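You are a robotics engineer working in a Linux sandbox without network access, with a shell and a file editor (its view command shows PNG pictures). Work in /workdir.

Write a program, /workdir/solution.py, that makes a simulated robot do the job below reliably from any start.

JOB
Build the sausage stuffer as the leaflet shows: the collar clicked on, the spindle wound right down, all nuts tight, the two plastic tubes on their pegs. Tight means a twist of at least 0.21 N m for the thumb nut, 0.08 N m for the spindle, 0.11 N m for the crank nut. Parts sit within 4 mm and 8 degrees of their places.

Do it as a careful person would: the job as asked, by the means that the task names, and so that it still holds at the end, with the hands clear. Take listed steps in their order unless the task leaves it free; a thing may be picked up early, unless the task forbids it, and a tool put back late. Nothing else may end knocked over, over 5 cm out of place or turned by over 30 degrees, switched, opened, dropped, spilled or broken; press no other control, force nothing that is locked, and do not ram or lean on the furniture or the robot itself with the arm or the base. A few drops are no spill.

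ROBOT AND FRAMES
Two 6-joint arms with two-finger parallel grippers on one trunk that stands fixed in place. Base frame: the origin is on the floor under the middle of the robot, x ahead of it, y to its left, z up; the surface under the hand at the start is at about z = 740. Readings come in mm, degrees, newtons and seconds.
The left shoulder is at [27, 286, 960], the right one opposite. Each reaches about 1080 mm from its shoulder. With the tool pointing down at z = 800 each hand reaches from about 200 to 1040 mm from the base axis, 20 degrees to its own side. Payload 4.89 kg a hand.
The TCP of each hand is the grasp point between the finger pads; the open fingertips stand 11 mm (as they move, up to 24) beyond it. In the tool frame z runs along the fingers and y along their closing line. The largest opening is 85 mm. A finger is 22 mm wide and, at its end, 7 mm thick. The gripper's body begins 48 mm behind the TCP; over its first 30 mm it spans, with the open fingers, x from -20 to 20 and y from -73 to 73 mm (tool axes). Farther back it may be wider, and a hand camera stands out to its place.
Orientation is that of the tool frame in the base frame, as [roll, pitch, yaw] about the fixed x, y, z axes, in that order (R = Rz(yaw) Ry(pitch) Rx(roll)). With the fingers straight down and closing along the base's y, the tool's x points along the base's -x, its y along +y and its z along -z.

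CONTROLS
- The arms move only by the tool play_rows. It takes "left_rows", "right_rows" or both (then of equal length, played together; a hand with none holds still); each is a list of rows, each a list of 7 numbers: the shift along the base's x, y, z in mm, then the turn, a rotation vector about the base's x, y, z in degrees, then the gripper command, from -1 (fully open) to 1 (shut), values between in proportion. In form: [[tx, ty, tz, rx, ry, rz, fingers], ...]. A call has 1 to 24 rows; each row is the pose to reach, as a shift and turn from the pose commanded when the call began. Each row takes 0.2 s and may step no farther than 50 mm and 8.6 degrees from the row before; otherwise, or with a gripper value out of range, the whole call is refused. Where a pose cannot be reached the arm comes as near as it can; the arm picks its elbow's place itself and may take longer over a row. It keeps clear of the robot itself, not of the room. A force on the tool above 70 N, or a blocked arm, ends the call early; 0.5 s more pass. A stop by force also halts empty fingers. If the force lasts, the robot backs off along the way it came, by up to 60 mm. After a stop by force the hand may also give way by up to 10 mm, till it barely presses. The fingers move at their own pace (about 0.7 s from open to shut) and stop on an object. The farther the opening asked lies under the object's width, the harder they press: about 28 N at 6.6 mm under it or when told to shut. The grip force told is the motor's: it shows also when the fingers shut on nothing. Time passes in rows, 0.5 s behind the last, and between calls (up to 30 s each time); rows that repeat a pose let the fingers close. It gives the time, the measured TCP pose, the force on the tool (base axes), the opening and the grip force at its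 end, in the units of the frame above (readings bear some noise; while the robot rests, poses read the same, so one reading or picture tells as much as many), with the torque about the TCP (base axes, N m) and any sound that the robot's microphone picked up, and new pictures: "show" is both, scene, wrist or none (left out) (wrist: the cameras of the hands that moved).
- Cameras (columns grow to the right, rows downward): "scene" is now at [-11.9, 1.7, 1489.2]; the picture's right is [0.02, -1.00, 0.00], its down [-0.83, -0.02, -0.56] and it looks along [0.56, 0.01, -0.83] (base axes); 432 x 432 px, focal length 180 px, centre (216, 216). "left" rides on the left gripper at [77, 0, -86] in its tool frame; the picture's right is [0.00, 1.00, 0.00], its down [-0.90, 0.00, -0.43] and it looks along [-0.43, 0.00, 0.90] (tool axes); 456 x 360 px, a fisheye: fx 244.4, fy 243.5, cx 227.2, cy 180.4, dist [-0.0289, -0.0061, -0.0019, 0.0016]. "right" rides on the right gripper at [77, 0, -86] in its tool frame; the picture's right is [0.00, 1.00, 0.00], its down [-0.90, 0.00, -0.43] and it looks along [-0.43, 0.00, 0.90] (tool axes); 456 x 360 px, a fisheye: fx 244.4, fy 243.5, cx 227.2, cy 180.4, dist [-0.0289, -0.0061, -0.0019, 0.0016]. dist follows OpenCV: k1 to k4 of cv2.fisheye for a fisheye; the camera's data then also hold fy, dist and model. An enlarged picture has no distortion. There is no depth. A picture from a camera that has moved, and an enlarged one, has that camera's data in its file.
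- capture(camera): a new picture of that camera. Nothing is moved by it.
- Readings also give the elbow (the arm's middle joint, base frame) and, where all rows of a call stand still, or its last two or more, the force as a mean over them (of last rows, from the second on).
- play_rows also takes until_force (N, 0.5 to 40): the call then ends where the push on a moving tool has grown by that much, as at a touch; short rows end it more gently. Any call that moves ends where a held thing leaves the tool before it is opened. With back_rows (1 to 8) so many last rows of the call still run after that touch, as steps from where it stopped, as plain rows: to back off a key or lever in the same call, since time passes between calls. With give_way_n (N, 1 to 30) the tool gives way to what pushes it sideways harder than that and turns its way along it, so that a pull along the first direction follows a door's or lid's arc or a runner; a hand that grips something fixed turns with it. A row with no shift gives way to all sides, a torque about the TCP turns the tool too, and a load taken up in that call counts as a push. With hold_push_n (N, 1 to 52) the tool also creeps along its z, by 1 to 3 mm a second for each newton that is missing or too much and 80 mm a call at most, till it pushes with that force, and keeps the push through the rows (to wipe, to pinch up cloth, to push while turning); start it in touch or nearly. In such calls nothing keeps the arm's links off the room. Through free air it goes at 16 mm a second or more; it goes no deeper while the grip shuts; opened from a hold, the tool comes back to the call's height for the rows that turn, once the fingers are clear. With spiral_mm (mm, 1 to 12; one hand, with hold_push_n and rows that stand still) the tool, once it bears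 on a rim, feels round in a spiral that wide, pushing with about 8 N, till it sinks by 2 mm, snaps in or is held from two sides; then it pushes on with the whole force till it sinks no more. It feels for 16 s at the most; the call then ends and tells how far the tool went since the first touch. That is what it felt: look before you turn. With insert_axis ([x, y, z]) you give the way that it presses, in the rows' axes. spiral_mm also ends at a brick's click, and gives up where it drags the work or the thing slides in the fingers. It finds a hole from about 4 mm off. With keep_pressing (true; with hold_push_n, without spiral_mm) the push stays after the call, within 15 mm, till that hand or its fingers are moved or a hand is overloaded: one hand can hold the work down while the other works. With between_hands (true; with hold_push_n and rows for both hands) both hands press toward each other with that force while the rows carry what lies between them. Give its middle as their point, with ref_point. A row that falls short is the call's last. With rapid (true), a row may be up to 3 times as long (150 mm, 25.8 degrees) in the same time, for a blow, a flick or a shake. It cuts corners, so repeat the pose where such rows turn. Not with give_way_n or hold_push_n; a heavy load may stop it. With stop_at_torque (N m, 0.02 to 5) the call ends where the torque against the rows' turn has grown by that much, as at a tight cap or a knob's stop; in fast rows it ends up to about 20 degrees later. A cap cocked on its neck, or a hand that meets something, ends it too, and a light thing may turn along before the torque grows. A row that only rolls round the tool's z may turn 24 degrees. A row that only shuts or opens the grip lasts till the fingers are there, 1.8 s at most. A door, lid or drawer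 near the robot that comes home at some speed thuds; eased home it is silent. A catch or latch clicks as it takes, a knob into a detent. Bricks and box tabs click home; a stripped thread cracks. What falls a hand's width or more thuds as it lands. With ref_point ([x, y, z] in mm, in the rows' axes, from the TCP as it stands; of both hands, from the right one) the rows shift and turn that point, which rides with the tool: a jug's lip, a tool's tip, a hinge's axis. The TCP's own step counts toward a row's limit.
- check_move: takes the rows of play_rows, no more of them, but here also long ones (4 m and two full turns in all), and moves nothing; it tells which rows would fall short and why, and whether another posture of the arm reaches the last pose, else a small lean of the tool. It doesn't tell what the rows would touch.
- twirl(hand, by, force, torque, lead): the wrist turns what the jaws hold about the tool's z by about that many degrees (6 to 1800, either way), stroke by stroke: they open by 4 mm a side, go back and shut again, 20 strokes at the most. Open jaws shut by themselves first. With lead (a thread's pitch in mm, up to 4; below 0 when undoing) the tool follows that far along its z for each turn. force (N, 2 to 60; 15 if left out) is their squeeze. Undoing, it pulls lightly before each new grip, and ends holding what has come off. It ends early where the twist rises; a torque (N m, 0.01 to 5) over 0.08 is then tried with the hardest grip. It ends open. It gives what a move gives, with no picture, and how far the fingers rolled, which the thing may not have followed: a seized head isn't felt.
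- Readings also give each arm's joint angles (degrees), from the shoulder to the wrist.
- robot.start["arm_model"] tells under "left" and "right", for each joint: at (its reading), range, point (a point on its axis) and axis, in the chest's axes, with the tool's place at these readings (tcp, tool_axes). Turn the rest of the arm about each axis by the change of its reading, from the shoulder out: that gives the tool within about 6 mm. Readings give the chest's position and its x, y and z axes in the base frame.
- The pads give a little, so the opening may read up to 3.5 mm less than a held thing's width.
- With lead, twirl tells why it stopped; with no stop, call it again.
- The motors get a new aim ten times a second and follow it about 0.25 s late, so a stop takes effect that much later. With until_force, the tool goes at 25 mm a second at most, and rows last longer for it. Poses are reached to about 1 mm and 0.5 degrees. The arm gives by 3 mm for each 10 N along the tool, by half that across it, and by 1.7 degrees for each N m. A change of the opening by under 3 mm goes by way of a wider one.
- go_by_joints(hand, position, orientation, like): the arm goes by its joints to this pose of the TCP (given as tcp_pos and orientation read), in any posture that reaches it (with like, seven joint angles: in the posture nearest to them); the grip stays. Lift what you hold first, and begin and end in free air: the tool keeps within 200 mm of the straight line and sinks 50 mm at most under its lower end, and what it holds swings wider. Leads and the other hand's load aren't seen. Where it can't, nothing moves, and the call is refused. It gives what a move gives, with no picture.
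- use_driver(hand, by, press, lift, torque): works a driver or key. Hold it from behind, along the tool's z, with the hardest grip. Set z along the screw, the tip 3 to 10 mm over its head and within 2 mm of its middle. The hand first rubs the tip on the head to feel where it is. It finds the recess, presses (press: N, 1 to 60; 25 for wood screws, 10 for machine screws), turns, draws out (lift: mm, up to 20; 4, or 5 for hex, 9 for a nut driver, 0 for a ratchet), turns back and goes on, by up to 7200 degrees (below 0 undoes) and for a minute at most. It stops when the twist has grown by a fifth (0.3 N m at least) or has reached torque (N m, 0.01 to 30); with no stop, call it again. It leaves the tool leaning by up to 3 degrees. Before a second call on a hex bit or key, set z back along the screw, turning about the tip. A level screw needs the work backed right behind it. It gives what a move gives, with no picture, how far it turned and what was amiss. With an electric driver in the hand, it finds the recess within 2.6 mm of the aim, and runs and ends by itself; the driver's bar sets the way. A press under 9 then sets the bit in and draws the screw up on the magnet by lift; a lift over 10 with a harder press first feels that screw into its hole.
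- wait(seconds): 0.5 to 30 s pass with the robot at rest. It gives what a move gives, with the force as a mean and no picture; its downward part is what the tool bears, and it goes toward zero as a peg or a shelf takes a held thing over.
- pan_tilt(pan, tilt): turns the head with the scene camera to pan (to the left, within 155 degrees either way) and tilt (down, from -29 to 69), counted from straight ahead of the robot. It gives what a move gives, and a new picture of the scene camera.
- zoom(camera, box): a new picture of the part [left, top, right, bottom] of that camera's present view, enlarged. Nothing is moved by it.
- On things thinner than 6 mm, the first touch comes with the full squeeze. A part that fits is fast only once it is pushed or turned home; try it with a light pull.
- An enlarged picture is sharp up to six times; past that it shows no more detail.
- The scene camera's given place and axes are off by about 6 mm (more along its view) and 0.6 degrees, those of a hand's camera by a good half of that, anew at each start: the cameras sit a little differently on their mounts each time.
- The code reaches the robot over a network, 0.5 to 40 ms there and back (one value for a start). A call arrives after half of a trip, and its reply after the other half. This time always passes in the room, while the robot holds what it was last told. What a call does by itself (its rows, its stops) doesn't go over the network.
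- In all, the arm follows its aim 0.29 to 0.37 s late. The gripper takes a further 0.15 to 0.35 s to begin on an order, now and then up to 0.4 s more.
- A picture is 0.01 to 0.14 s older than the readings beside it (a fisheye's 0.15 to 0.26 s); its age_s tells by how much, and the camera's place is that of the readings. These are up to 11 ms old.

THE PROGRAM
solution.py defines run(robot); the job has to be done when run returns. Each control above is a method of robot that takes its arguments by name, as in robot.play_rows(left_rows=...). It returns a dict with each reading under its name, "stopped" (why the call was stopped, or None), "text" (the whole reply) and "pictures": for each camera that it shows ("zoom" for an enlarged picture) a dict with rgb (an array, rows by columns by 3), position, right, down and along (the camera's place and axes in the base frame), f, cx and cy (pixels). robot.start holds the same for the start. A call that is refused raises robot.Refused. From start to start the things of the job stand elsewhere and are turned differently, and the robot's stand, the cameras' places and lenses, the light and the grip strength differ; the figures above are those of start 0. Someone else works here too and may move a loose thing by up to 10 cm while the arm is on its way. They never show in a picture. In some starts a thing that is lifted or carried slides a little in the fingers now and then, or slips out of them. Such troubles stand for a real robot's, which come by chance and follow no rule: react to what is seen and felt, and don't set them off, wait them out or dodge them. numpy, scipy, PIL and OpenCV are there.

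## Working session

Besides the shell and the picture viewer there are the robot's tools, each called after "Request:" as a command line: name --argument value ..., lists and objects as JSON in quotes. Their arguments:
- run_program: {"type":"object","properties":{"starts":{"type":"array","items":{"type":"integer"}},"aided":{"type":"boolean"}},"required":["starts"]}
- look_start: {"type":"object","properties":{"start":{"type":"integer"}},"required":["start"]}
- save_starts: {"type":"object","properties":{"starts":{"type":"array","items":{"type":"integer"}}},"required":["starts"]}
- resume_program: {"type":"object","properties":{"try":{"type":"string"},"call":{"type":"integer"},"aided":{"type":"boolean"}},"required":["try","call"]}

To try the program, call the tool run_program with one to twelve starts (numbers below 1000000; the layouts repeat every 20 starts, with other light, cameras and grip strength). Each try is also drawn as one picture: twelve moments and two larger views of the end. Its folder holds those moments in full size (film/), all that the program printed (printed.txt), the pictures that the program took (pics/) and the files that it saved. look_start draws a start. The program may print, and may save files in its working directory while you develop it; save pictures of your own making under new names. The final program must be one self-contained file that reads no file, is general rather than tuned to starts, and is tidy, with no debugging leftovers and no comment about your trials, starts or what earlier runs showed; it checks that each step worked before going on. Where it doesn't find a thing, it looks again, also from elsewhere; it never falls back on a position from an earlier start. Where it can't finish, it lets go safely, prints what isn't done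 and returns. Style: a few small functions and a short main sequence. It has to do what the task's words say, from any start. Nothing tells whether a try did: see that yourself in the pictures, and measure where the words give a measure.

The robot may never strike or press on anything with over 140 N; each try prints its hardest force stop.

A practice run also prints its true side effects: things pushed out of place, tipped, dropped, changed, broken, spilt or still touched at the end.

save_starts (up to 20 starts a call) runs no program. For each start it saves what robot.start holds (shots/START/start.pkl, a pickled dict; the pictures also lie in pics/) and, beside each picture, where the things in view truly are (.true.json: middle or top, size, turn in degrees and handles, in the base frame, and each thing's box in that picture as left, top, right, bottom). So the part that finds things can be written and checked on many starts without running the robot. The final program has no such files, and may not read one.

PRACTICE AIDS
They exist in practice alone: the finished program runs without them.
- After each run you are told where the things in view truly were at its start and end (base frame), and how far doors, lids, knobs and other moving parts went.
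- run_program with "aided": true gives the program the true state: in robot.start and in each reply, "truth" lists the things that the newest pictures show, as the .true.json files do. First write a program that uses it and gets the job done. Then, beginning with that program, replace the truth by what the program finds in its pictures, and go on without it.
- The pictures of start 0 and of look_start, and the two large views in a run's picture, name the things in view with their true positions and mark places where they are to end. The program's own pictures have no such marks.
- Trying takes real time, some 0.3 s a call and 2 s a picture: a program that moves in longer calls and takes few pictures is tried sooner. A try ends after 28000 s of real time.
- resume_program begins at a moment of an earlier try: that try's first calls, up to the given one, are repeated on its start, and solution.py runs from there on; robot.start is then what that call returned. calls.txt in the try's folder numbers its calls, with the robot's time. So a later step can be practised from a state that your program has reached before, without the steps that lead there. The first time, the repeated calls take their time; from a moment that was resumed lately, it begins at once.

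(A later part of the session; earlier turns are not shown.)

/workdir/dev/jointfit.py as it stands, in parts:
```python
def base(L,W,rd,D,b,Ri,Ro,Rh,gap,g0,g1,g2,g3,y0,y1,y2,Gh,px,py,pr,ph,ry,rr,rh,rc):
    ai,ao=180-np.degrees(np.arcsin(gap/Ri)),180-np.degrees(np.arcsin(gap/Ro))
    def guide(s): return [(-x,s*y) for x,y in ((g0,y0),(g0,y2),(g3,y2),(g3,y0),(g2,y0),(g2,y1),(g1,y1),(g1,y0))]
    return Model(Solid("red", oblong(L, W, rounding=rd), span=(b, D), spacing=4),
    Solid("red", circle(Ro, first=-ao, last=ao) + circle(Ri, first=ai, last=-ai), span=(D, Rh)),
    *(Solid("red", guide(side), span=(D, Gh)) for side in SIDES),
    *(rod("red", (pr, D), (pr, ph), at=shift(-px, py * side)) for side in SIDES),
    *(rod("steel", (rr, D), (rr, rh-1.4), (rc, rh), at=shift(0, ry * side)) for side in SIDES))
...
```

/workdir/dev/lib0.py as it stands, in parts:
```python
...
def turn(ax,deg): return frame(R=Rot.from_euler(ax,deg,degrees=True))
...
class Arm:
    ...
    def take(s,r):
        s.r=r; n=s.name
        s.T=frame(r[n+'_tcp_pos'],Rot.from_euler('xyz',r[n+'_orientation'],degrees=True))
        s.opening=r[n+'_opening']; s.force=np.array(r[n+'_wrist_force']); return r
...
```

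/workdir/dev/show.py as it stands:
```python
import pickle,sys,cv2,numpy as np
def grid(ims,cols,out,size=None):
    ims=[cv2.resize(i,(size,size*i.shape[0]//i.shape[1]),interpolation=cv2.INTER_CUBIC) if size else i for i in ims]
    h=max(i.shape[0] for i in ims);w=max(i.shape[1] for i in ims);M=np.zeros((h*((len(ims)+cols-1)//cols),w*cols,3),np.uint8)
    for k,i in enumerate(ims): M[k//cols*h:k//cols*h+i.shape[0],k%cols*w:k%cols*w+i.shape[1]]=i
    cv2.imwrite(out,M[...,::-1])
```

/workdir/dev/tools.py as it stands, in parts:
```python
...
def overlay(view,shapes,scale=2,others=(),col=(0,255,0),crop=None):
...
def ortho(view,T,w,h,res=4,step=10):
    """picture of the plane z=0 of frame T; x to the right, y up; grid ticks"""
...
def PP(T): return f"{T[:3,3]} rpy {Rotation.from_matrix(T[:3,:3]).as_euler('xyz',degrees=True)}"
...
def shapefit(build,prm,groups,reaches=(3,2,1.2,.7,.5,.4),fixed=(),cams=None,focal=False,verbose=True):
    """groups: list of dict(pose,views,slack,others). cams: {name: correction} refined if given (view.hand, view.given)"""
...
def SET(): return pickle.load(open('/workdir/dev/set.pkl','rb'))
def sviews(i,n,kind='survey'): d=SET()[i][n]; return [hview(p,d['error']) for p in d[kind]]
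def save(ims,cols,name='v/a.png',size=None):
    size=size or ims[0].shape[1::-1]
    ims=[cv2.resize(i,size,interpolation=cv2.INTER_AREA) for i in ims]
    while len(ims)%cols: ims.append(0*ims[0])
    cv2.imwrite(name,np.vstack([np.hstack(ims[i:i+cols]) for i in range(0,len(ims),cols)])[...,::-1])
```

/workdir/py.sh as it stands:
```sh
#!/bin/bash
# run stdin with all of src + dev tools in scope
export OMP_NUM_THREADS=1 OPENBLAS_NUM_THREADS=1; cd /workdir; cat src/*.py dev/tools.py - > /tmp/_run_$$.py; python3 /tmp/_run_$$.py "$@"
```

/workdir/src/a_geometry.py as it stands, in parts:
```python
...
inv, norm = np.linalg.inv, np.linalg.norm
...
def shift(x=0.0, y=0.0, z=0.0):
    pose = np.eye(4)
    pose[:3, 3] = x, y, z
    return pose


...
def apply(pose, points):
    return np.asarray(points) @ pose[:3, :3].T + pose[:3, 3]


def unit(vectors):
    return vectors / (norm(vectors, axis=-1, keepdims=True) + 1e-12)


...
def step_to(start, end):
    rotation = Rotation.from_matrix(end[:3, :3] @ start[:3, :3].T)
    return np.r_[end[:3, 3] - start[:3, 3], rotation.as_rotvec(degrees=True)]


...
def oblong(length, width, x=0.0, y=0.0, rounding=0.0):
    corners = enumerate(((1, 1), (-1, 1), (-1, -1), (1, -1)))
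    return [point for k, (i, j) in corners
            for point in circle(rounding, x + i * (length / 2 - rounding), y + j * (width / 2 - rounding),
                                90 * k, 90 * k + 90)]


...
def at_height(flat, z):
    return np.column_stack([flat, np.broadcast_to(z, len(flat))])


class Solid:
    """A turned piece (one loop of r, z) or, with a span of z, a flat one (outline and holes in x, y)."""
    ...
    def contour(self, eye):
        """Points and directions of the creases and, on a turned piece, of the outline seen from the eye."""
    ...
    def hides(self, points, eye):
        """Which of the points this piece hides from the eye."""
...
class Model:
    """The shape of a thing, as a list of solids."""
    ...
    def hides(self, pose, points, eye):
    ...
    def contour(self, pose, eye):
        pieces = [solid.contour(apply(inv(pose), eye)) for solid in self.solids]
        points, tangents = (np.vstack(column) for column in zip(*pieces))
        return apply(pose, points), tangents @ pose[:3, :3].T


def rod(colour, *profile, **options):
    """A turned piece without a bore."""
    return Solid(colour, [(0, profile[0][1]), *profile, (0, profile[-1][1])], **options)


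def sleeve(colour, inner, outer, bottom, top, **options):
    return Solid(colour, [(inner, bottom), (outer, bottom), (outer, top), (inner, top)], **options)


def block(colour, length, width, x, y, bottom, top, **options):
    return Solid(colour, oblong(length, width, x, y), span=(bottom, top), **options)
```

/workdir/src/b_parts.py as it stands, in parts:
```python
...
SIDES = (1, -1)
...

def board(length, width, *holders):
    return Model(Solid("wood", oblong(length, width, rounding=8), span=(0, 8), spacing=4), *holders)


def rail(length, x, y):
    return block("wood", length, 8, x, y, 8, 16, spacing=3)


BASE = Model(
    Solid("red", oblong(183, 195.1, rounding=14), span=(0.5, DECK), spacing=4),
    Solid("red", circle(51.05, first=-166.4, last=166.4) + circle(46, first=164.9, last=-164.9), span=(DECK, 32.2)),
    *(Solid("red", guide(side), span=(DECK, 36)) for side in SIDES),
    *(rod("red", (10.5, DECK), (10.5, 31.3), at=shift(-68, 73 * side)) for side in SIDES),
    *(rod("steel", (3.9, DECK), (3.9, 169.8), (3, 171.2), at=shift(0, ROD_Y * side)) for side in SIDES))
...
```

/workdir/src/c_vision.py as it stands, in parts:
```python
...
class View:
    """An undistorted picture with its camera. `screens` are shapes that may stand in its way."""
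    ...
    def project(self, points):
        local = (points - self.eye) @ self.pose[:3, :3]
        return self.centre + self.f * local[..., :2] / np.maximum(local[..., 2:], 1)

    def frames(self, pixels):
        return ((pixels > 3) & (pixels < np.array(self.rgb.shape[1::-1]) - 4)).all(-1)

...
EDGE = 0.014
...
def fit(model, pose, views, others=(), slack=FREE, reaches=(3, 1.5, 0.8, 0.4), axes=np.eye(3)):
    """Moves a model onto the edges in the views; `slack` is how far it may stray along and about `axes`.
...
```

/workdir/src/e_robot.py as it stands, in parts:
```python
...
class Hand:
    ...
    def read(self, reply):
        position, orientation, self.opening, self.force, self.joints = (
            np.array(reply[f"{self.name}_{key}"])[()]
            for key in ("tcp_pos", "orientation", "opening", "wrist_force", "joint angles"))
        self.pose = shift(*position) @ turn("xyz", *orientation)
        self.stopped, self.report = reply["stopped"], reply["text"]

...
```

View /workdir/v/a.png

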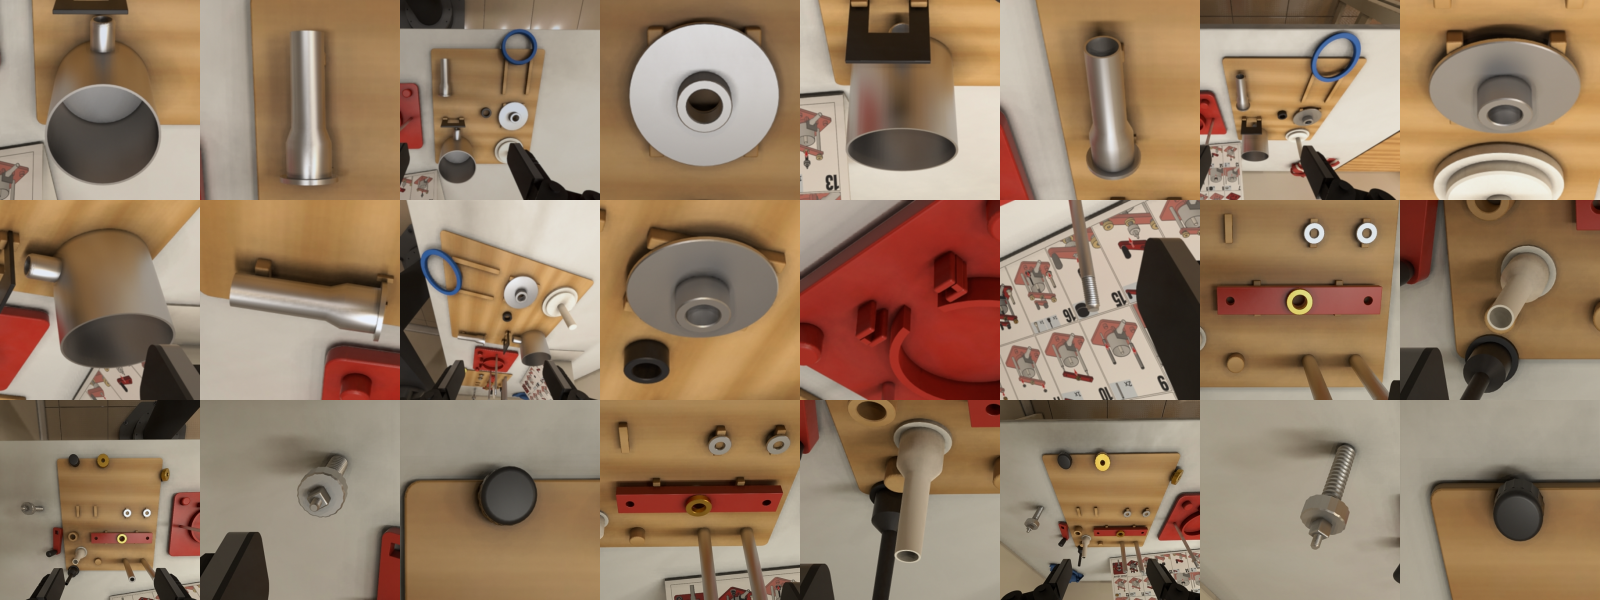

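```bash
cd /workdir && cat >> src/b_parts.py <<'EOF'
LEFT_HOLDERS = Model(*(rail(length, x, 75 + y * side) for length, x, y in ((89, -92.5, 30), (70, 11, 25.5))
                       for side in SIDES),
                     *(block("wood", 6, 12, 23.3 + 5.5 * side, y, 8, 20) for y in (-63, -107) for side in SIDES))
RIGHT_HOLDERS = Model(*(rail(*place) for place in ((30, -17.5, 105), (30, -17.5, 50), (40, 52.5, 79.5),
                                                   (40, 52.5, -10.5), (30, -22.5, -39.5), (30, -22.5, -89.5))),
                      *(rod("wood", (10.3, 8), (10.3, 22), at=shift(127.5, y)) for y in (-35.5, -105.5)),
                      sleeve("wood", 7.5, 13, 8, 28, at=shift(48.5, -105.5)))
EOF
cat > src/d_finding.py <<'EOF'


# ---------------------------------------------------------------- finding things

MATERIALS = {  # mean and spread of brightness, redness and yellowness, against the table's white
    "white": ((-0.1, 0.02, 0.03), (0.28, 0.05, 0.06)), "wood": ((-0.4, 0.2, 0.32), (0.25, 0.05, 0.07)),
    "red": ((-0.85, 0.75, 0.1), (0.4, 0.25, 0.13)), "brass": ((-0.6, 0.3, 0.75), (0.5, 0.15, 0.2)),
    "blue": ((-0.75, -0.3, -0.35), (0.35, 0.14, 0.14)), "black": ((-1.35, 0.1, 0.12), (0.38, 0.12, 0.15)),
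    "steel": ((-0.45, 0.07, 0.09), (0.45, 0.1, 0.14))}
DIRECTIONS = 8


class Clues:
    """What speaks for and against an edge of each direction, and for each material, in each pixel of a view."""

    def __init__(self, view, white, shapes=()):
        self.view, (gx, gy) = view, view.slopes
        edges = []
        for angle in np.arange(DIRECTIONS) * np.pi / DIRECTIONS:
            nx, ny = np.float32([np.cos(angle), np.sin(angle)])
            strength = np.maximum(norm(gx * nx + gy * ny, axis=-1) - norm(gy * nx - gx * ny, axis=-1), 0)
            edges.append(cv2.GaussianBlur(strength ** 2 / (strength ** 2 + (1.5 * EDGE) ** 2), (0, 0), 0.8))
        edges = 2.5 * (np.array(edges) - 0.5 * np.mean(edges, 0) - 0.2)
        r, g, b = np.log((cv2.GaussianBlur(view.rgb, (0, 0), 0.7) + 8.0) / (white + 8)).astype("f").transpose(2, 0, 1)
        tone = np.array([(r + g + b) / 3, r - g, g - b])
        odds = np.array([(1 + (((tone.T - mean) / spread) ** 2).sum(-1).T / 8) ** -5 / np.prod(spread)
                         for mean, spread in MATERIALS.values()], "f")
        usual = 0.4 * odds[0] + 0.3 * odds[1] + 0.3 * odds.mean(0)
        self.maps = np.concatenate([edges, 0.5 * np.log(odds / usual).clip(-2, 2)])
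        self.maps[:, [0, -1]] = self.maps[:, :, [0, -1]] = 0
        for shape in [*view.screens, *shapes]:
            self.explain(*shape)

    def explain(self, model, pose):
        """Blanks what a known thing covers."""
        for solid in model.solids:
            points = apply(pose @ solid.at, solid.skin)
            pixels = self.view.project(points)
            column, row = np.rint(pixels[self.view.frames(pixels)]).astype(int).T
            covered = np.zeros(self.maps.shape[1:], np.uint8)
            covered[row, column] = 1
            grain = solid.spacing * self.view.f / norm(points - self.view.eye, axis=1).min()
            self.maps[:, cv2.dilate(covered, np.ones((2 * int(grain / 2) + 3,) * 2, np.uint8)) > 0] = 0

    def rate(self, model, poses):
        """How well the model fits the picture at each of some poses that are much alike."""
        view, typical = self.view, poses[len(poses) // 2]
        sight = unit(apply(inv(typical), view.eye) - model.middle)
        points, tangents, materials, weights = sketch(model, tuple(np.rint(4 * sight)))
        normals = view.normals(apply(typical, points[:len(tangents)]), tangents @ typical[:3, :3].T)
        directions = np.rint(np.arctan2(normals[:, 1], normals[:, 0]) / np.pi * DIRECTIONS).astype(int) % DIRECTIONS
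        lens = np.array([[view.f, 0, view.centre[0] + 0.5], [0, view.f, view.centre[1] + 0.5], [0, 0, 1]])
        matrices = (lens @ inv(view.pose)[:3] @ poses).astype("f").transpose(1, 0, 2)
        u, v, depth = matrices @ at_height(points, 1).T.astype("f")
        height, width = self.maps.shape[1:]
        column, row = (u / depth).clip(0, width - 1).astype("i"), (v / depth).clip(0, height - 1).astype("i")
        return self.maps.take((np.r_[directions, materials] * height + row) * width + column) @ weights


@functools.cache
def sketch(model, sight):
    """Some edge points with their directions and some surface points with their materials, seen from one side."""
    sight = unit(np.array(sight))
    eye, count = model.middle + 500 * sight, int(24 + model.radius)

    def spread_out(points):
        chosen = np.random.default_rng(0).permutation(len(points))[:8 * count]
        chosen = chosen[~model.hides(np.eye(4), points[chosen], eye)]
        cells = np.rint(np.cross(points[chosen], sight) / (1 + model.radius / 20))
        return chosen[np.sort(np.unique(cells, axis=0, return_index=True)[1])]

    points, tangents = model.contour(np.eye(4), eye)
    edge, skin = spread_out(points)[:count], spread_out(model.skin)[:count // 2]
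    materials = [DIRECTIONS + list(MATERIALS).index(colour) for colour in model.colours[skin]]
    weights = np.r_[np.full(len(edge), 1 / len(edge)), np.full(len(skin), 1 / len(skin))].astype("f")
    return np.vstack([points[edge], model.skin[skin]]), tangents[edge], materials, weights


def rate(model, poses, clues):
    return sum(clue.rate(model, poses) for clue in clues) / len(clues)


def scan(model, attitudes, low, high, levels, clues, grain=4, count=8):
    """The best places between two corners for a model that stands on one of the levels in one of the attitudes."""
    found = []
    tiles = [np.array_split(np.arange(a, b, grain), int((b - a) / 170) + 1) for a, b in zip(low, high)]
    for attitude in attitudes:
        rest = shift(*-apply(attitude, model.middle)[:2], -apply(attitude, model.skin)[:, 2].min()) @ attitude
        for xs, ys in itertools.product(*tiles):
            places = np.stack(np.meshgrid(xs, ys, levels), -1).reshape(-1, 3)
            poses = np.tile(rest, (len(places), 1, 1))
            poses[:, :3, 3] += places
            scores = rate(model, poses, clues)
            for _ in range(2):
                best = scores.argmax()
                found.append((scores[best], poses[best].copy()))
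                scores[np.abs(places - places[best]).max(1) < 17] = -9
    kept = []
    for _, pose in sorted(found, key=lambda entry: -entry[0]):
        if len(kept) < count and all(np.abs(apply(pose - other, model.skin[::50])).max() > 15 for other in kept):
            kept.append(pose)
    return kept


def climb(model, pose, clues, slack=np.array([3, 3, 3, 10, 10, 10])):
    """Improves a pose by trying ever smaller changes. Returns its score and the pose."""
    random = np.random.default_rng(0)
    slack = slack * np.repeat([1, min(1, 25 / model.radius)], 3)
    for size in (1, 1, 1, 0.7, 0.7, 0.5, 0.3, 0.2):
        steps = size * slack * random.normal(size=(201, 6))
        steps[100] = 0
        poses = np.tile(pose, (len(steps), 1, 1))
        poses[:, :3, :3] = Rotation.from_rotvec(steps[:, 3:], degrees=True).as_matrix() @ pose[:3, :3]
        poses[:, :3, 3] += steps[:, :3] + (pose - poses)[:, :3, :3] @ model.middle
        scores = rate(model, poses, clues)
        pose = poses[scores.argmax()]
    return scores.max(), pose
EOF
cat > /tmp/x.py <<'EOF'
def white_of(i,n): return np.percentile(np.vstack([p['rgb'][::4,::4].reshape(-1,3) for p in SET()[i][n]['cal']]),80,axis=0)
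LB=Model(Solid("wood", oblong(315,272, rounding=8), span=(0, 8), spacing=4),*LEFT_HOLDERS.solids)
RB=Model(Solid("wood", oblong(315,272, rounding=8), span=(0, 8), spacing=4),*RIGHT_HOLDERS.solids)
F=pickle.load(open('dev/frames.pkl','rb'))
ims=[]
for i in range(0,20):
  for n,m,B,off in (('left',LEFT_HOLDERS,LB,shift(-115,-75,-8)),('right',RIGHT_HOLDERS,RB,shift(-127.5,-77.5,-8))):
    vs=sviews(i,n); base=SET()[i][n]['base']; t=time.time()
    cl=[Clues(v,white_of(i,n),[(BASE,base)]) for v in vs]; t1=time.time()
    c=base[:2,3]+[0,280*(1 if n=='left' else -1)]
    cand=scan(B,[turn('z',a) for a in range(-12,13,3)],c-120,c+120,[base[2,3]],cl,count=3); t2=time.time()
    res=[climb(B,p,cl,np.array([3,3,0,0,0,10])) for p in cand]; s,p=max(res,key=lambda r:r[0])
    p2,sup=fit(m,p,vs,slack=np.array([30,30,.01,.01,.01,30]),reaches=(5,3,1.5,.8))
    tr=F[i][n=='right']@off
    print(i,n,'%.2f'%s,step_to(tr,p)[[0,1,5]],step_to(tr,p2)[[0,1,5]],'%.2f'%sup,'t %.1f %.1f %.1f'%(t1-t,t2-t1,time.time()-t2))
    if i in (1,6,13): ims+= [overlay(vs[1],[(B,p2)],scale=2,crop=1.05)]
save(ims,3,size=(560,560))
EOF
./py.sh < /tmp/x.py
```

```text
0 left 0.78 [ 1.05 -1.13  0.01] [ 0.31 -0.1  -0.28] 0.45 t 0.9 1.1 0.4
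0 right 0.93 [ 1.66  1.09 -0.39] [1.27 0.09 0.01] 0.45 t 0.7 1.2 0.4
1 left 0.70 [ 1.37 -1.46 -0.02] [-0.06 -0.18 -0.11] 0.43 t 0.7 0.7 0.3
1 right 0.84 [ 2.39  2.19 -0.32] [1.09 0.19 0.05] 0.40 t 0.7 0.6 0.3
2 left 0.75 [ 0.67 -2.03 -0.02] [ 0.1  -0.54 -0.05] 0.40 t 0.6 0.7 0.3
2 right 0.76 [ 0.04  1.55 -0.6 ] [ 0.83  0.29 -0.1 ] 0.42 t 0.7 0.7 0.4
3 left 0.82 [ 0.78 -1.39  0.07] [-0.32 -0.48 -0.08] 0.44 t 0.6 0.7 0.3
3 right 0.85 [ 1.23  2.36 -0.46] [0.5  0.35 0.1 ] 0.43 t 0.5 0.4 0.2
4 left 0.75 [ 0.85 -1.03 -0.02] [ 0.07 -0.29 -0.28] 0.34 t 0.5 0.4 0.2
4 right 0.84 [ 0.96  1.97 -0.62] [-0.75  0.14  0.45] 0.45 t 0.4 0.4 0.2
5 left 0.84 [ 0.8  -1.83 -0.02] [-0.16 -0.19 -0.18] 0.42 t 0.4 0.4 0.3
5 right 0.80 [1.25 2.73 0.16] [-0.45  0.11  0.5 ] 0.43 t 0.6 0.6 0.4
6 left 0.92 [ 1.69 -2.21  0.25] [ 0.48 -0.74 -0.19] 0.47 t 0.6 0.6 0.3
6 right 0.76 [ 2.34  2.28 -0.24] [ 1.64  0.7  -0.18] 0.39 t 0.6 0.6 0.3
7 left 0.73 [ 1.72 -1.26 -0.24] [ 0.24 -0.49 -0.4 ] 0.35 t 0.7 0.6 0.3
7 right 1.02 [ 1.54  2.13 -0.32] [0.33 0.41 0.18] 0.52 t 0.6 0.7 0.4
8 left 0.83 [ 1.85 -1.29  0.21] [-0.07 -0.08 -0.02] 0.41 t 0.7 0.7 0.3
8 right 0.75 [ 2.01  1.92 -0.21] [-0.5   0.12  0.52] 0.37 t 0.6 0.6 0.3
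9 left 0.89 [ 1.51 -0.75  0.16] [-0.37  0.22  0.07] 0.47 t 0.6 0.7 0.3
9 right 0.82 [ 2.44  1.65 -0.36] [ 1.04  0.06 -0.1 ] 0.44 t 0.6 0.7 0.4
10 left 0.79 [ 1.6  -1.84  0.49] [-0.18 -0.16 -0.  ] 0.43 t 0.7 0.6 0.3
10 right 0.82 [ 1.69  1.54 -0.56] [ 0.93  0.24 -0.13] 0.40 t 0.6 0.6 0.3
11 left 0.98 [ 1.17 -2.76  0.06] [ 0.4  -1.08 -0.29] 0.45 t 0.6 0.5 0.3
11 right 0.82 [ 1.66  0.75 -0.13] [-0.03 -0.05  0.05] 0.38 t 0.7 0.6 0.3
12 left 0.85 [ 1.46 -2.12 -0.15] [ 0.   -0.87 -0.18] 0.43 t 0.6 0.6 0.3
12 right 0.71 [ 2.2   0.87 -0.56] [ 0.95 -0.01 -0.02] 0.39 t 0.6 0.5 0.3
13 left 0.98 [ 1.05 -1.77  0.14] [ 0.2  -0.36 -0.22] 0.47 t 0.5 0.5 0.2
13 right 0.83 [ 1.7   1.54 -0.6 ] [ 1.94  0.06 -0.35] 0.36 t 0.5 0.6 0.4
14 left 0.77 [ 1.   -2.33 -0.12] [ 0.02 -0.19 -0.22] 0.45 t 0.7 0.7 0.3
14 right 0.82 [ 0.97  1.58 -0.29] [0.44 0.26 0.12] 0.46 t 0.7 0.7 0.3
15 left 0.93 [ 1.8  -2.21  0.33] [ 0.18 -0.73 -0.26] 0.47 t 0.6 0.6 0.3
15 right 0.84 [1.41 1.45 0.45] [0.59 0.44 0.11] 0.41 t 0.6 0.6 0.4
16 left 0.81 [ 0.78 -1.38  0.61] [-0.09 -0.01 -0.08] 0.42 t 0.6 0.6 0.3
16 right 1.03 [ 2.12  1.12 -0.09] [ 1.56  0.49 -0.29] 0.42 t 0.6 0.7 0.4
17 left 0.69 [ 1.42 -1.85  0.25] [ 0.66 -0.54 -0.14] 0.35 t 0.7 0.6 0.3
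17 right 0.70 [ 1.39  1.99 -0.48] [0.85 0.01 0.13] 0.41 t 0.7 0.7 0.4
18 left 0.97 [ 0.81 -1.4  -0.02] [-0.01 -0.27 -0.22] 0.48 t 0.7 0.7 0.3
18 right 0.68 [ 2.67  2.06 -0.17] [ 0.97  0.3  -0.2 ] 0.38 t 0.7 0.7 0.4
19 left 0.90 [ 1.1  -2.11  0.04] [-0.02 -0.58  0.  ] 0.53 t 0.7 0.7 0.3
19 right 0.88 [ 0.58  2.08 -0.09] [-0.43  0.34  0.71] 0.42 t 0.7 0.7 0.4
```

View /workdir/v/a.png

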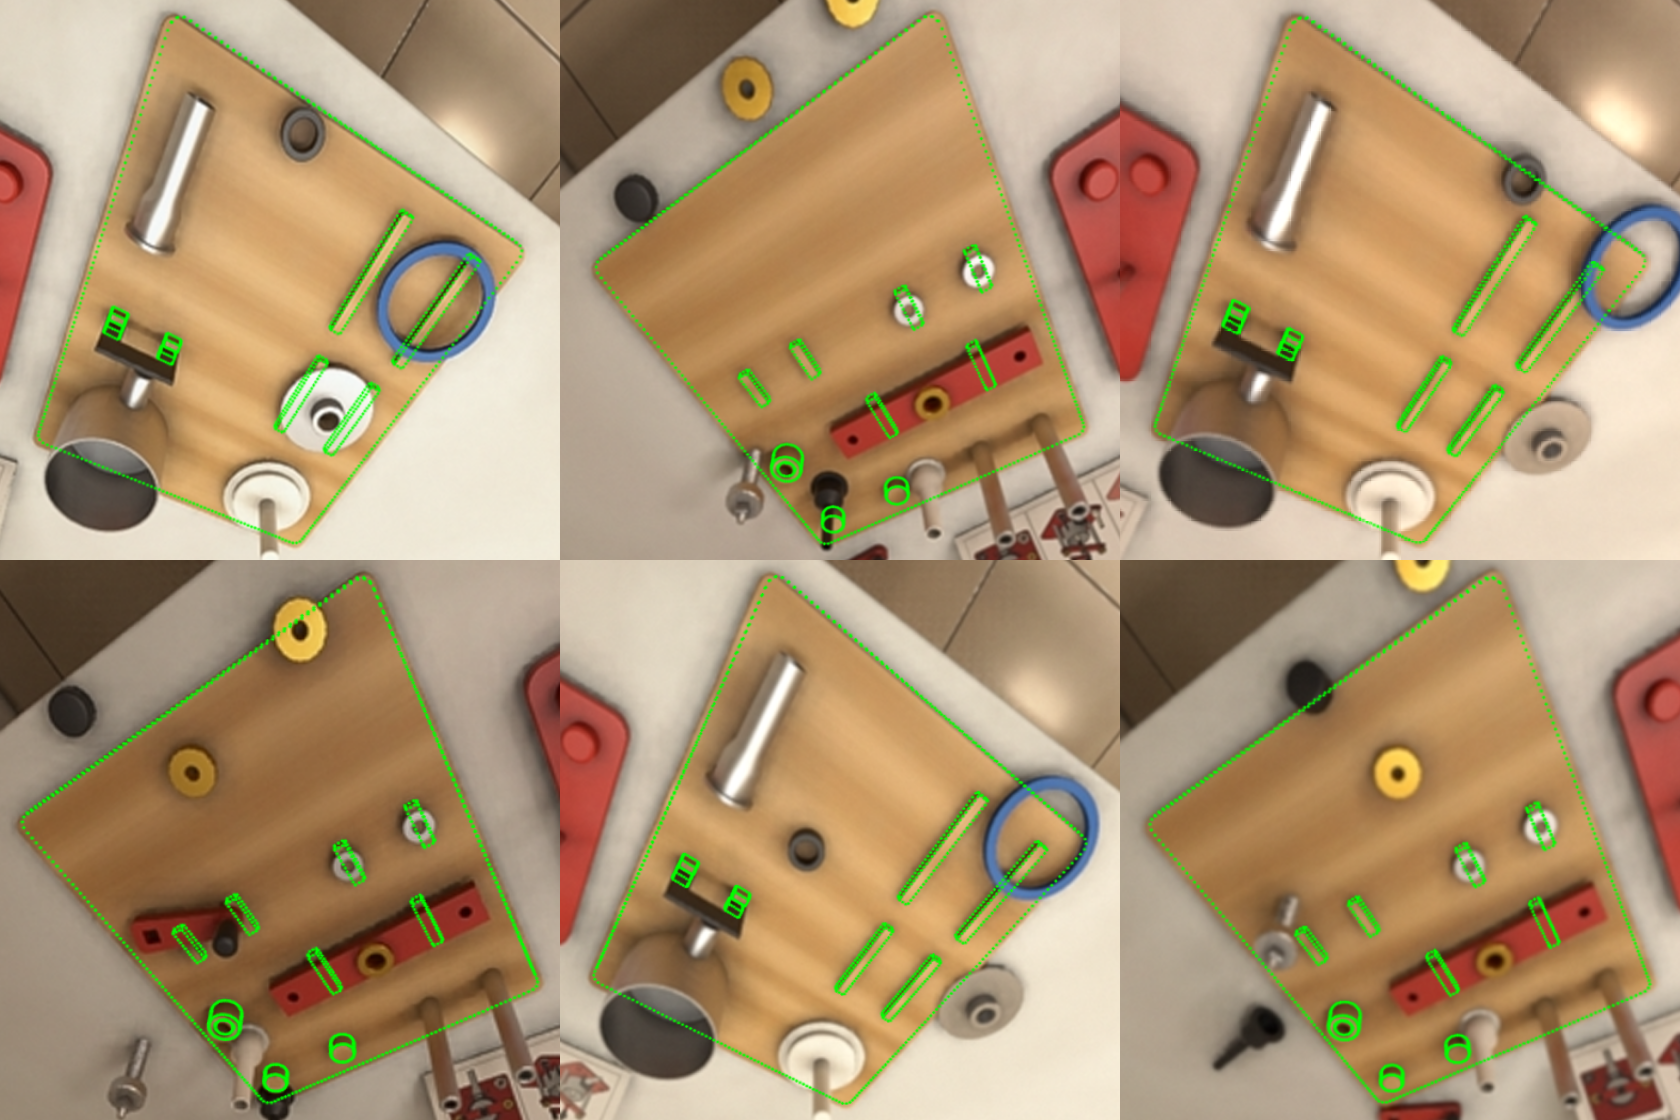

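```bash
cd /workdir && cat > /tmp/x.py <<'EOF'
F=pickle.load(open('dev/frames.pkl','rb'))
def lb(L,W,sx,sl,sy,px,pl,py,cy,w):
    return Model(Solid("wood", oblong(L,W, rounding=8), span=(0, 8), spacing=4),*(block('wood',l,w,x,cy+y*s,8,16,spacing=3) for l,x,y in((sl,sx,sy),(pl,px,py)) for s in SIDES))
def rb(L,W,bx,bl,b1,b2,cx,cl,c1,c2,px,p1,p2,pr,ph,sx,sy,sr,si,sh,w):
    return Model(Solid("wood", oblong(L,W, rounding=8), span=(0, 8), spacing=4),*(block('wood',l,w,x,y,8,16,spacing=3) for l,x,y in((bl,bx,b1),(bl,bx,b2),(cl,cx,c1),(cl,cx,c2))),*(rod('wood',(pr,8),(pr,ph),at=shift(px,y)) for y in (p1,p2)),sleeve('wood',si,sr,8,sh,at=shift(sx,sy)))
for n,b,prm,off in (('left',lb,dict(L=320,W=275,sx=-92.5,sl=89,sy=30,px=11,pl=70,py=25.5,cy=75,w=8),shift(-115,-75,-8)),('right',rb,dict(L=320,W=275,bx=52.5,bl=40,b1=79.5,b2=-10.5,cx=-22.5,cl=30,c1=-39.5,c2=-89.5,px=127.5,p1=-35.5,p2=-105.5,pr=10.3,ph=22,sx=48.5,sy=-105.5,sr=13,si=7.5,sh=28,w=8),shift(-127.5,-77.5,-8))):
    gs=[dict(pose=F[i][n=='right']@off,views=sviews(i,n),slack=[30,30,.01,.01,.01,30],others=[(BASE,SET()[i][n]['base'])]) for i in (1,3,6,7,9,13)]
    shapefit(b,prm,gs,reaches=(3,2,1.2,1))
    print([np.round(step_to(g['start'],g['pose'])[[0,1,5]],1).tolist() for g in gs])
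d=SET()[0]
EOF
./py.sh < /tmp/x.py | grep -v rpy
```

```text
L=320.35 W=278.82 sx=-93.24 sl=92.59? sy=29.73 px=9.35 pl=72.89? py=25.17 cy=73.83 w=7.10 support 0.51
[[2.4, 0.9, 0.0], [2.4, 0.1, 0.1], [2.3, 0.4, 0.0], [2.2, 0.6, -0.2], [2.1, 1.1, 0.0], [2.3, 0.3, -0.2]]
L=321.29 W=279.41 bx=50.80 bl=41.48? b1=79.03 b2=-10.68 cx=-23.54 cl=34.46? c1=-40.17 c2=-90.03 px=125.09 p1=-35.41 p2=-105.18 pr=9.33 ph=24.02 sx=45.48 sy=-105.46 sr=12.97 si=6.98 sh=32.84 w=6.97 support 0.59
[[2.2, 0.8, 0.0], [2.3, 0.8, 0.1], [2.5, 0.8, 0.0], [2.3, 0.8, 0.1], [2.1, 0.7, 0.1], [1.9, 0.6, 0.1]]
```

```bash
cd /workdir && cat > /tmp/x.py <<'EOF'
save([SET()[i]['scene'][1]['rgb'] for i in (1,3,7,11,12,18)],3,size=(520,520))
EOF
./py.sh < /tmp/x.py
```

```text
(no output)
```

View /workdir/v/a.png

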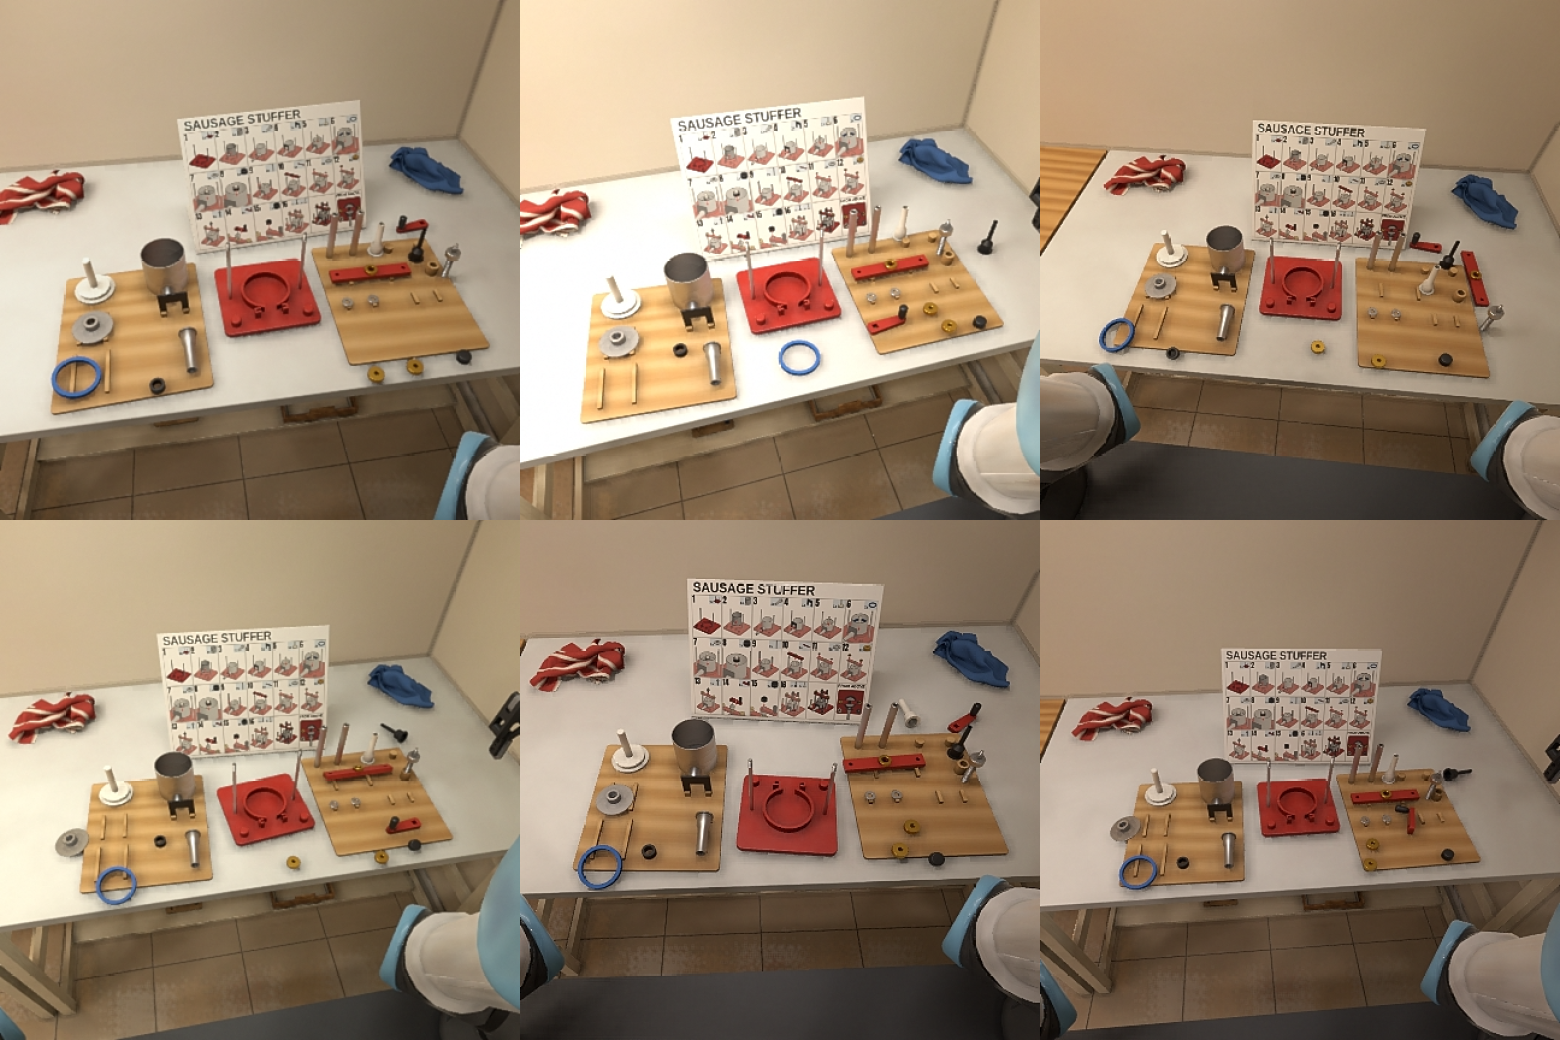

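```bash
cd /workdir && python3 - <<'EOF'
s=open('src/b_parts.py').read()
s=s[:s.index('LEFT_HOLDERS')]
s=s.replace('''def board(length, width, *holders):
    return Model(Solid("wood", oblong(length, width, rounding=8), span=(0, 8), spacing=4), *holders)


def rail(length, x, y):
    return block("wood", length, 8, x, y, 8, 16, spacing=3)
''','''def board(rails, *holders):
    return Model(Solid("wood", oblong(320, 278.5, rounding=8), span=(0, 8), spacing=4), *holders,
                 *(block("wood", length, 7, x, y + apart * side, 8, 16, spacing=3)
                   for length, x, y, apart in rails for side in SIDES))
''')
s+='''LEFT_BOARD = board([(92, -93.2, 73.8, 29.7), (73, 9.4, 73.8, 25.2)],
                   *(block("wood", 6, 12, 21 + 5.5 * side, y, 8, 20) for y in (-64, -108) for side in SIDES))
RIGHT_BOARD = board([(30, -19.8, 76.7, 27.5), (41, 50.8, 34.2, 44.9), (34, -23.5, -65.1, 25)],
                    *(rod("wood", (9.5, 8), (9.5, 24), at=shift(125.1, y)) for y in (-35.4, -105.2)),
                    sleeve("wood", 7, 13, 8, 32.8, at=shift(45.5, -105.5)))
'''
open('src/b_parts.py','w').write(s)
EOF
cat > /tmp/x.py <<'EOF'
SHEET=turn('xyz',60,0,-90)
LF=Model(Solid('white',oblong(420,297,0,148.5),span=(-2,0),at=SHEET,spacing=6))
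ims=[]
for i in (1,7,12,18):
    d=SET()[i]; v=View(d['scene'][1]); base=d['left']['base']
    cl=[Clues(v,np.percentile(v.rgb,80,axis=(0,1)),[(BASE,base)])]
    cand=scan(LF,[turn('z',a) for a in range(-9,10,3)],base[:2,3]+[150,-100],base[:2,3]+[350,100],[740],cl,count=5)
    res=[climb(LF,p,cl,np.array([3,3,0,0,0,10])) for p in cand]; s,p=max(res,key=lambda r:r[0])
    p,sup=fit(LF,p,[v],slack=np.array([30,30,.01,.01,.01,30]),reaches=(8,5,3))
    print(i,[round(float(r[0]),2) for r in res],PP(p),p[:2,3]-base[:2,3],sup)
    ims+=[overlay(v,[(LF,p)],crop=1.2),ortho(View(d['scene'][1]),p@SHEET,(-230,230),(-20,320),res=2,step=40)]
save(ims,4,size=(460,340))
EOF
./py.sh < /tmp/x.py
```

```text
1 [1.07, 1.06, 1.06, 1.01, 1.06] [ 836.73 -214.24  741.  ] rpy [0. 0. 4.] [172.28 -78.58] 0.5596941974601244
7 [1.11, 1.12, 1.11, 1.11, 1.12] [760.3  -51.77 741.  ] rpy [-0.   -0.   -0.67] [181.07 -71.25] 0.6993918545090668
12 [1.08, 1.05, 0.77, 1.05, 0.57] [764.34 -87.78 741.  ] rpy [-0.    0.   -5.51] [281.69 -10.63] 0.6090843058714022
18 [1.26, 1.22, 1.25, 1.26, 1.23] [ 846.7  -141.49  741.  ] rpy [-0.   -0.   -4.01] [177.55  -4.38] 0.5569874262179163
```

View /workdir/v/a.png

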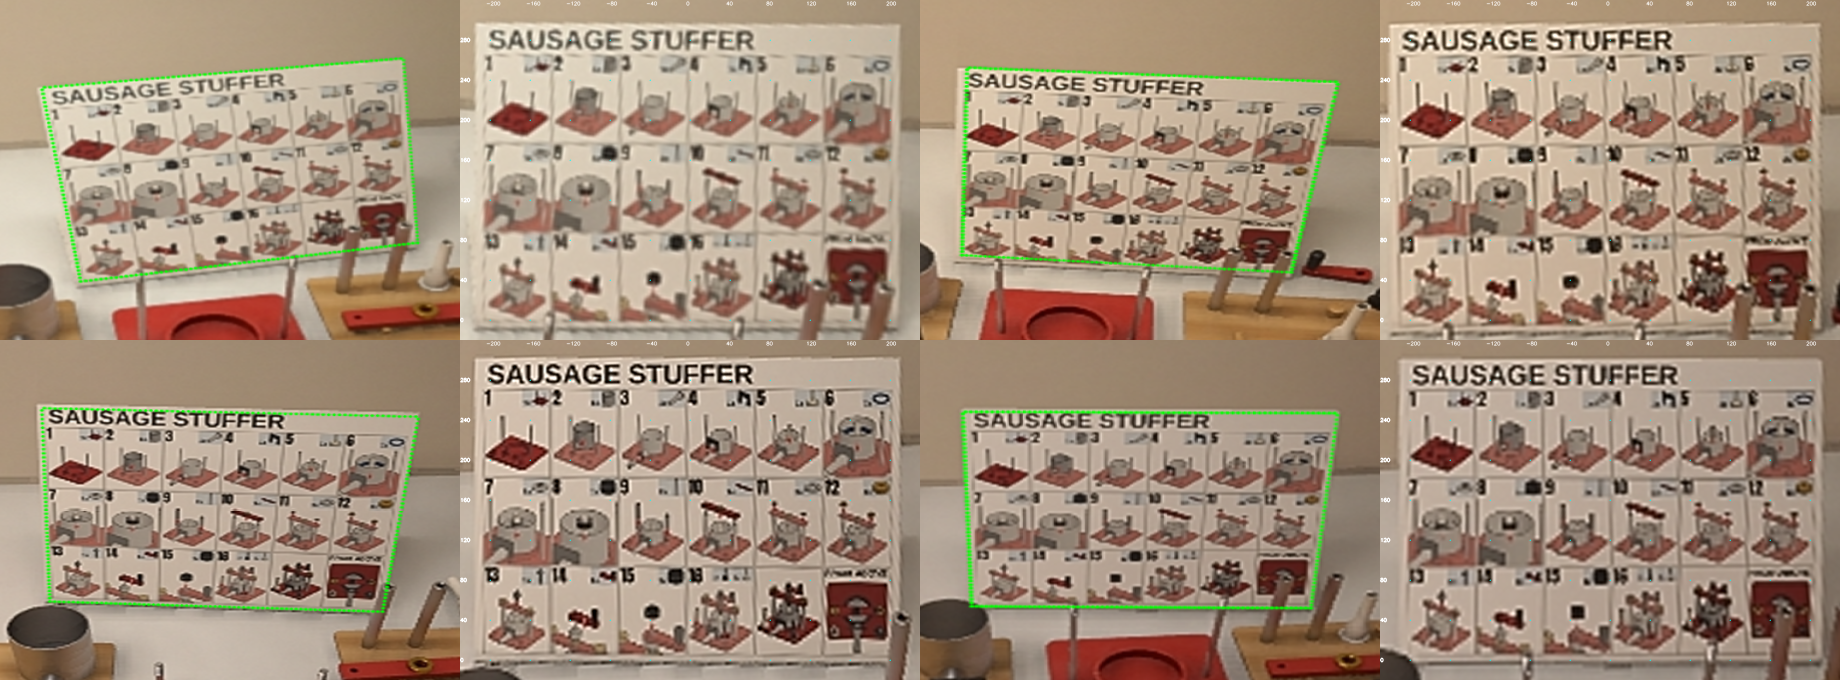

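```bash
cd /workdir && cat >> src/b_parts.py <<'EOF'
LEAFLET = Model(Solid("white", oblong(424, 304, 0, 152), span=(-2, 0), at=turn("xyz", 60, 0, -90), spacing=6))
EOF
cat >> dev/tools.py <<'EOF'
def white_of(i,n): return np.percentile(np.vstack([p['rgb'][::4,::4].reshape(-1,3) for p in SET()[i][n]['cal']]),80,axis=0)
def spins(rest,step=15,span=360): return [turn('z',a)@rest for a in range(0,span,step)]
EOF
cat > dev/t_base.py <<'EOF'
out={}
for i in range(20):
    d=SET()[i]; v=View(d['scene'][1]); base=d['left']['base']; t=time.time()
    cl=[Clues(v,np.percentile(v.rgb,80,axis=(0,1)))]
    cand=scan(BASE,spins(np.eye(4),10),(330,-400),(850,400),[740],cl,grain=8,count=4)
    flat=np.array([3,3,0,0,0,10])
    res=[climb(BASE,p,cl,flat) for p in cand]; s,p=max(res,key=lambda r:r[0])
    v2=View(d['scene'][2]); cl2=[Clues(v2,np.percentile(v.rgb,80,axis=(0,1)))]
    r2=[climb(BASE,p@turn('z',a),cl2,flat) for a in (0,90,180,270)]; s2,p2=max(r2,key=lambda r:r[0])
    cl[0].explain(BASE,p2)
    cand=scan(LEAFLET,[turn('z',a) for a in range(-12,13,3)],p2[:2,3]+[150,-250],p2[:2,3]+[450,250],[740],cl,grain=6,count=4)
    rl=[climb(LEAFLET,p,cl,flat) for p in cand]; sl,pl=max(rl,key=lambda r:r[0])
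    vs=sviews(i,'left','cal')+sviews(i,'right','cal')
    pf,sup=fit(LEAFLET,pl,vs,[(BASE,base)],slack=np.array([30,30,.01,.01,.01,30]),reaches=(8,5,3))
    print(i,np.array([r[0] for r in res]),np.array([r[0] for r in r2]),step_to(base,p2)[[0,1,5]],'leaf %.2f'%sl,pl[:2,3]-base[:2,3],step_to(pl,pf)[[0,1,5]],'%.2f %.1f'%(sup,time.time()-t))
    out[i]=pl
pickle.dump(out,open('dev/leaf.pkl','wb'))
EOF
./py.sh < dev/t_base.py
```

```text
0 [1.45 1.3  1.19 1.45] [1.63 1.04 1.45 1.04] [ 0.09 -1.09 -0.03] leaf 1.01 [193.1   11.77] [ 7.14 -4.36  0.59] 0.85 4.3
1 [1.57 1.34 1.35 1.56] [1.76 0.73 1.45 0.84] [-12.3    1.09  -1.02] leaf 1.13 [160.34 -74.31] [ 6.47 -0.65  0.02] 0.92 3.0
2 [1.57 1.42 1.57 1.16] [1.74 1.03 1.52 0.99] [-2.02 -5.08 -0.11] leaf 1.16 [204.34 -75.68] [-0.43  4.93 -0.97] 0.89 2.3
3 [1.42 1.41 1.21 1.2 ] [1.49 0.83 1.23 0.88] [-7.29  5.16 -0.43] leaf 0.99 [125.29 -21.54] [17.49  6.43 -3.3 ] 0.35 1.7
4 [1.59 1.58 1.52 1.31] [1.68 0.76 1.35 0.95] [-1.85 -0.09  0.43] leaf 1.17 [158.96   1.47] [ 0.39 -0.45  0.32] 0.64 1.7
5 [1.59 1.53 1.54 1.59] [1.76 1.03 1.62 1.07] [ 0.12  3.13 -0.33] leaf 1.25 [187.5  -30.25] [-4.85 -2.95 -0.45] 0.82 2.3
6 [1.54 1.34 1.15 1.54] [1.71 0.94 1.49 1.08] [ 9.65  9.69 -0.38] leaf 1.31 [207.23 -58.36] [ -7.52 -12.11   0.08] 0.73 2.6
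7 [1.63 1.54 1.63 1.2 ] [1.83 1.04 1.67 1.13] [ 2.43 -7.5  -0.29] leaf 1.21 [167.88 -65.41] [1.43 0.63 0.6 ] 0.64 2.5
8 [1.6  1.41 1.6  1.42] [1.71 0.96 1.47 0.91] [-5.9   3.72  0.23] leaf 1.15 [167.72 -20.14] [ 10.82 -10.33   0.86] 0.85 2.6
9 [1.6  1.59 1.5  1.49] [1.74 0.95 1.55 1.02] [ 3.79  6.69 -0.21] leaf 1.20 [175.59  -5.38] [-0.86 -2.56  0.44] 0.81 2.8
10 [1.6  1.6  1.56 1.13] [1.78 1.03 1.62 1.12] [ 3.37 -5.9   0.24] leaf 1.17 [195.4    0.56] [-0.66  3.5  -1.37] 0.67 2.6
11 [1.58 1.58 1.38 1.37] [1.76 0.91 1.47 0.96] [ 2.2   2.8  -0.52] leaf 1.15 [200.96   2.8 ] [ 0.94  3.02 -0.83] 0.72 2.5
12 [1.62 1.39 1.63 1.12] [1.78 1.04 1.49 1.05] [ 0.17 -9.01 -0.28] leaf 1.39 [281.22  -6.14] [-2.26  5.09 -0.42] 0.80 2.5
13 [1.5  1.39 1.49 1.19] [1.63 1.08 1.48 1.06] [-3.17  1.48  1.27] leaf 1.07 [177.36 -17.7 ] [ 7.3  -4.98 -0.04] 0.82 2.5
14 [1.57 1.56 1.33 1.33] [1.78 0.79 1.43 1.03] [ 4.62 11.4   0.36] leaf 1.13 [164.91  -3.25] [-4.4  -3.38  0.65] 0.61 2.5
15 [1.53 1.53 1.31 1.14] [1.76 1.01 1.47 1.08] [ -2.45 -11.73  -0.14] leaf 1.15 [159.26 -80.92] [1.28 3.62 0.43] 0.80 2.5
16 [1.57 1.5  1.37 1.15] [1.69 1.14 1.35 1.16] [ 4.51 -9.79  0.52] leaf 1.27 [197.62 -63.84] [-2.95  2.81  1.06] 0.59 2.6
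17 [1.51 1.41 1.51 1.18] [1.62 1.08 1.47 1.05] [-10.8   -9.15  -1.73] leaf 1.12 [170.29 -35.6 ] [17.7  -4.04  0.31] 0.90 2.6
18 [1.56 1.37 1.37 1.55] [1.74 1.07 1.45 1.08] [ 0.23 16.69  0.74] leaf 1.35 [177.73  -8.06] [-1.57 -4.12  1.35] 0.57 2.6
19 [1.58 1.4  1.58 1.41] [1.75 1.06 1.46 1.14] [ 5.74 -3.02 -0.42] leaf 1.27 [196.97   6.3 ] [-3.63  1.14 -1.16] 0.70 2.6
```

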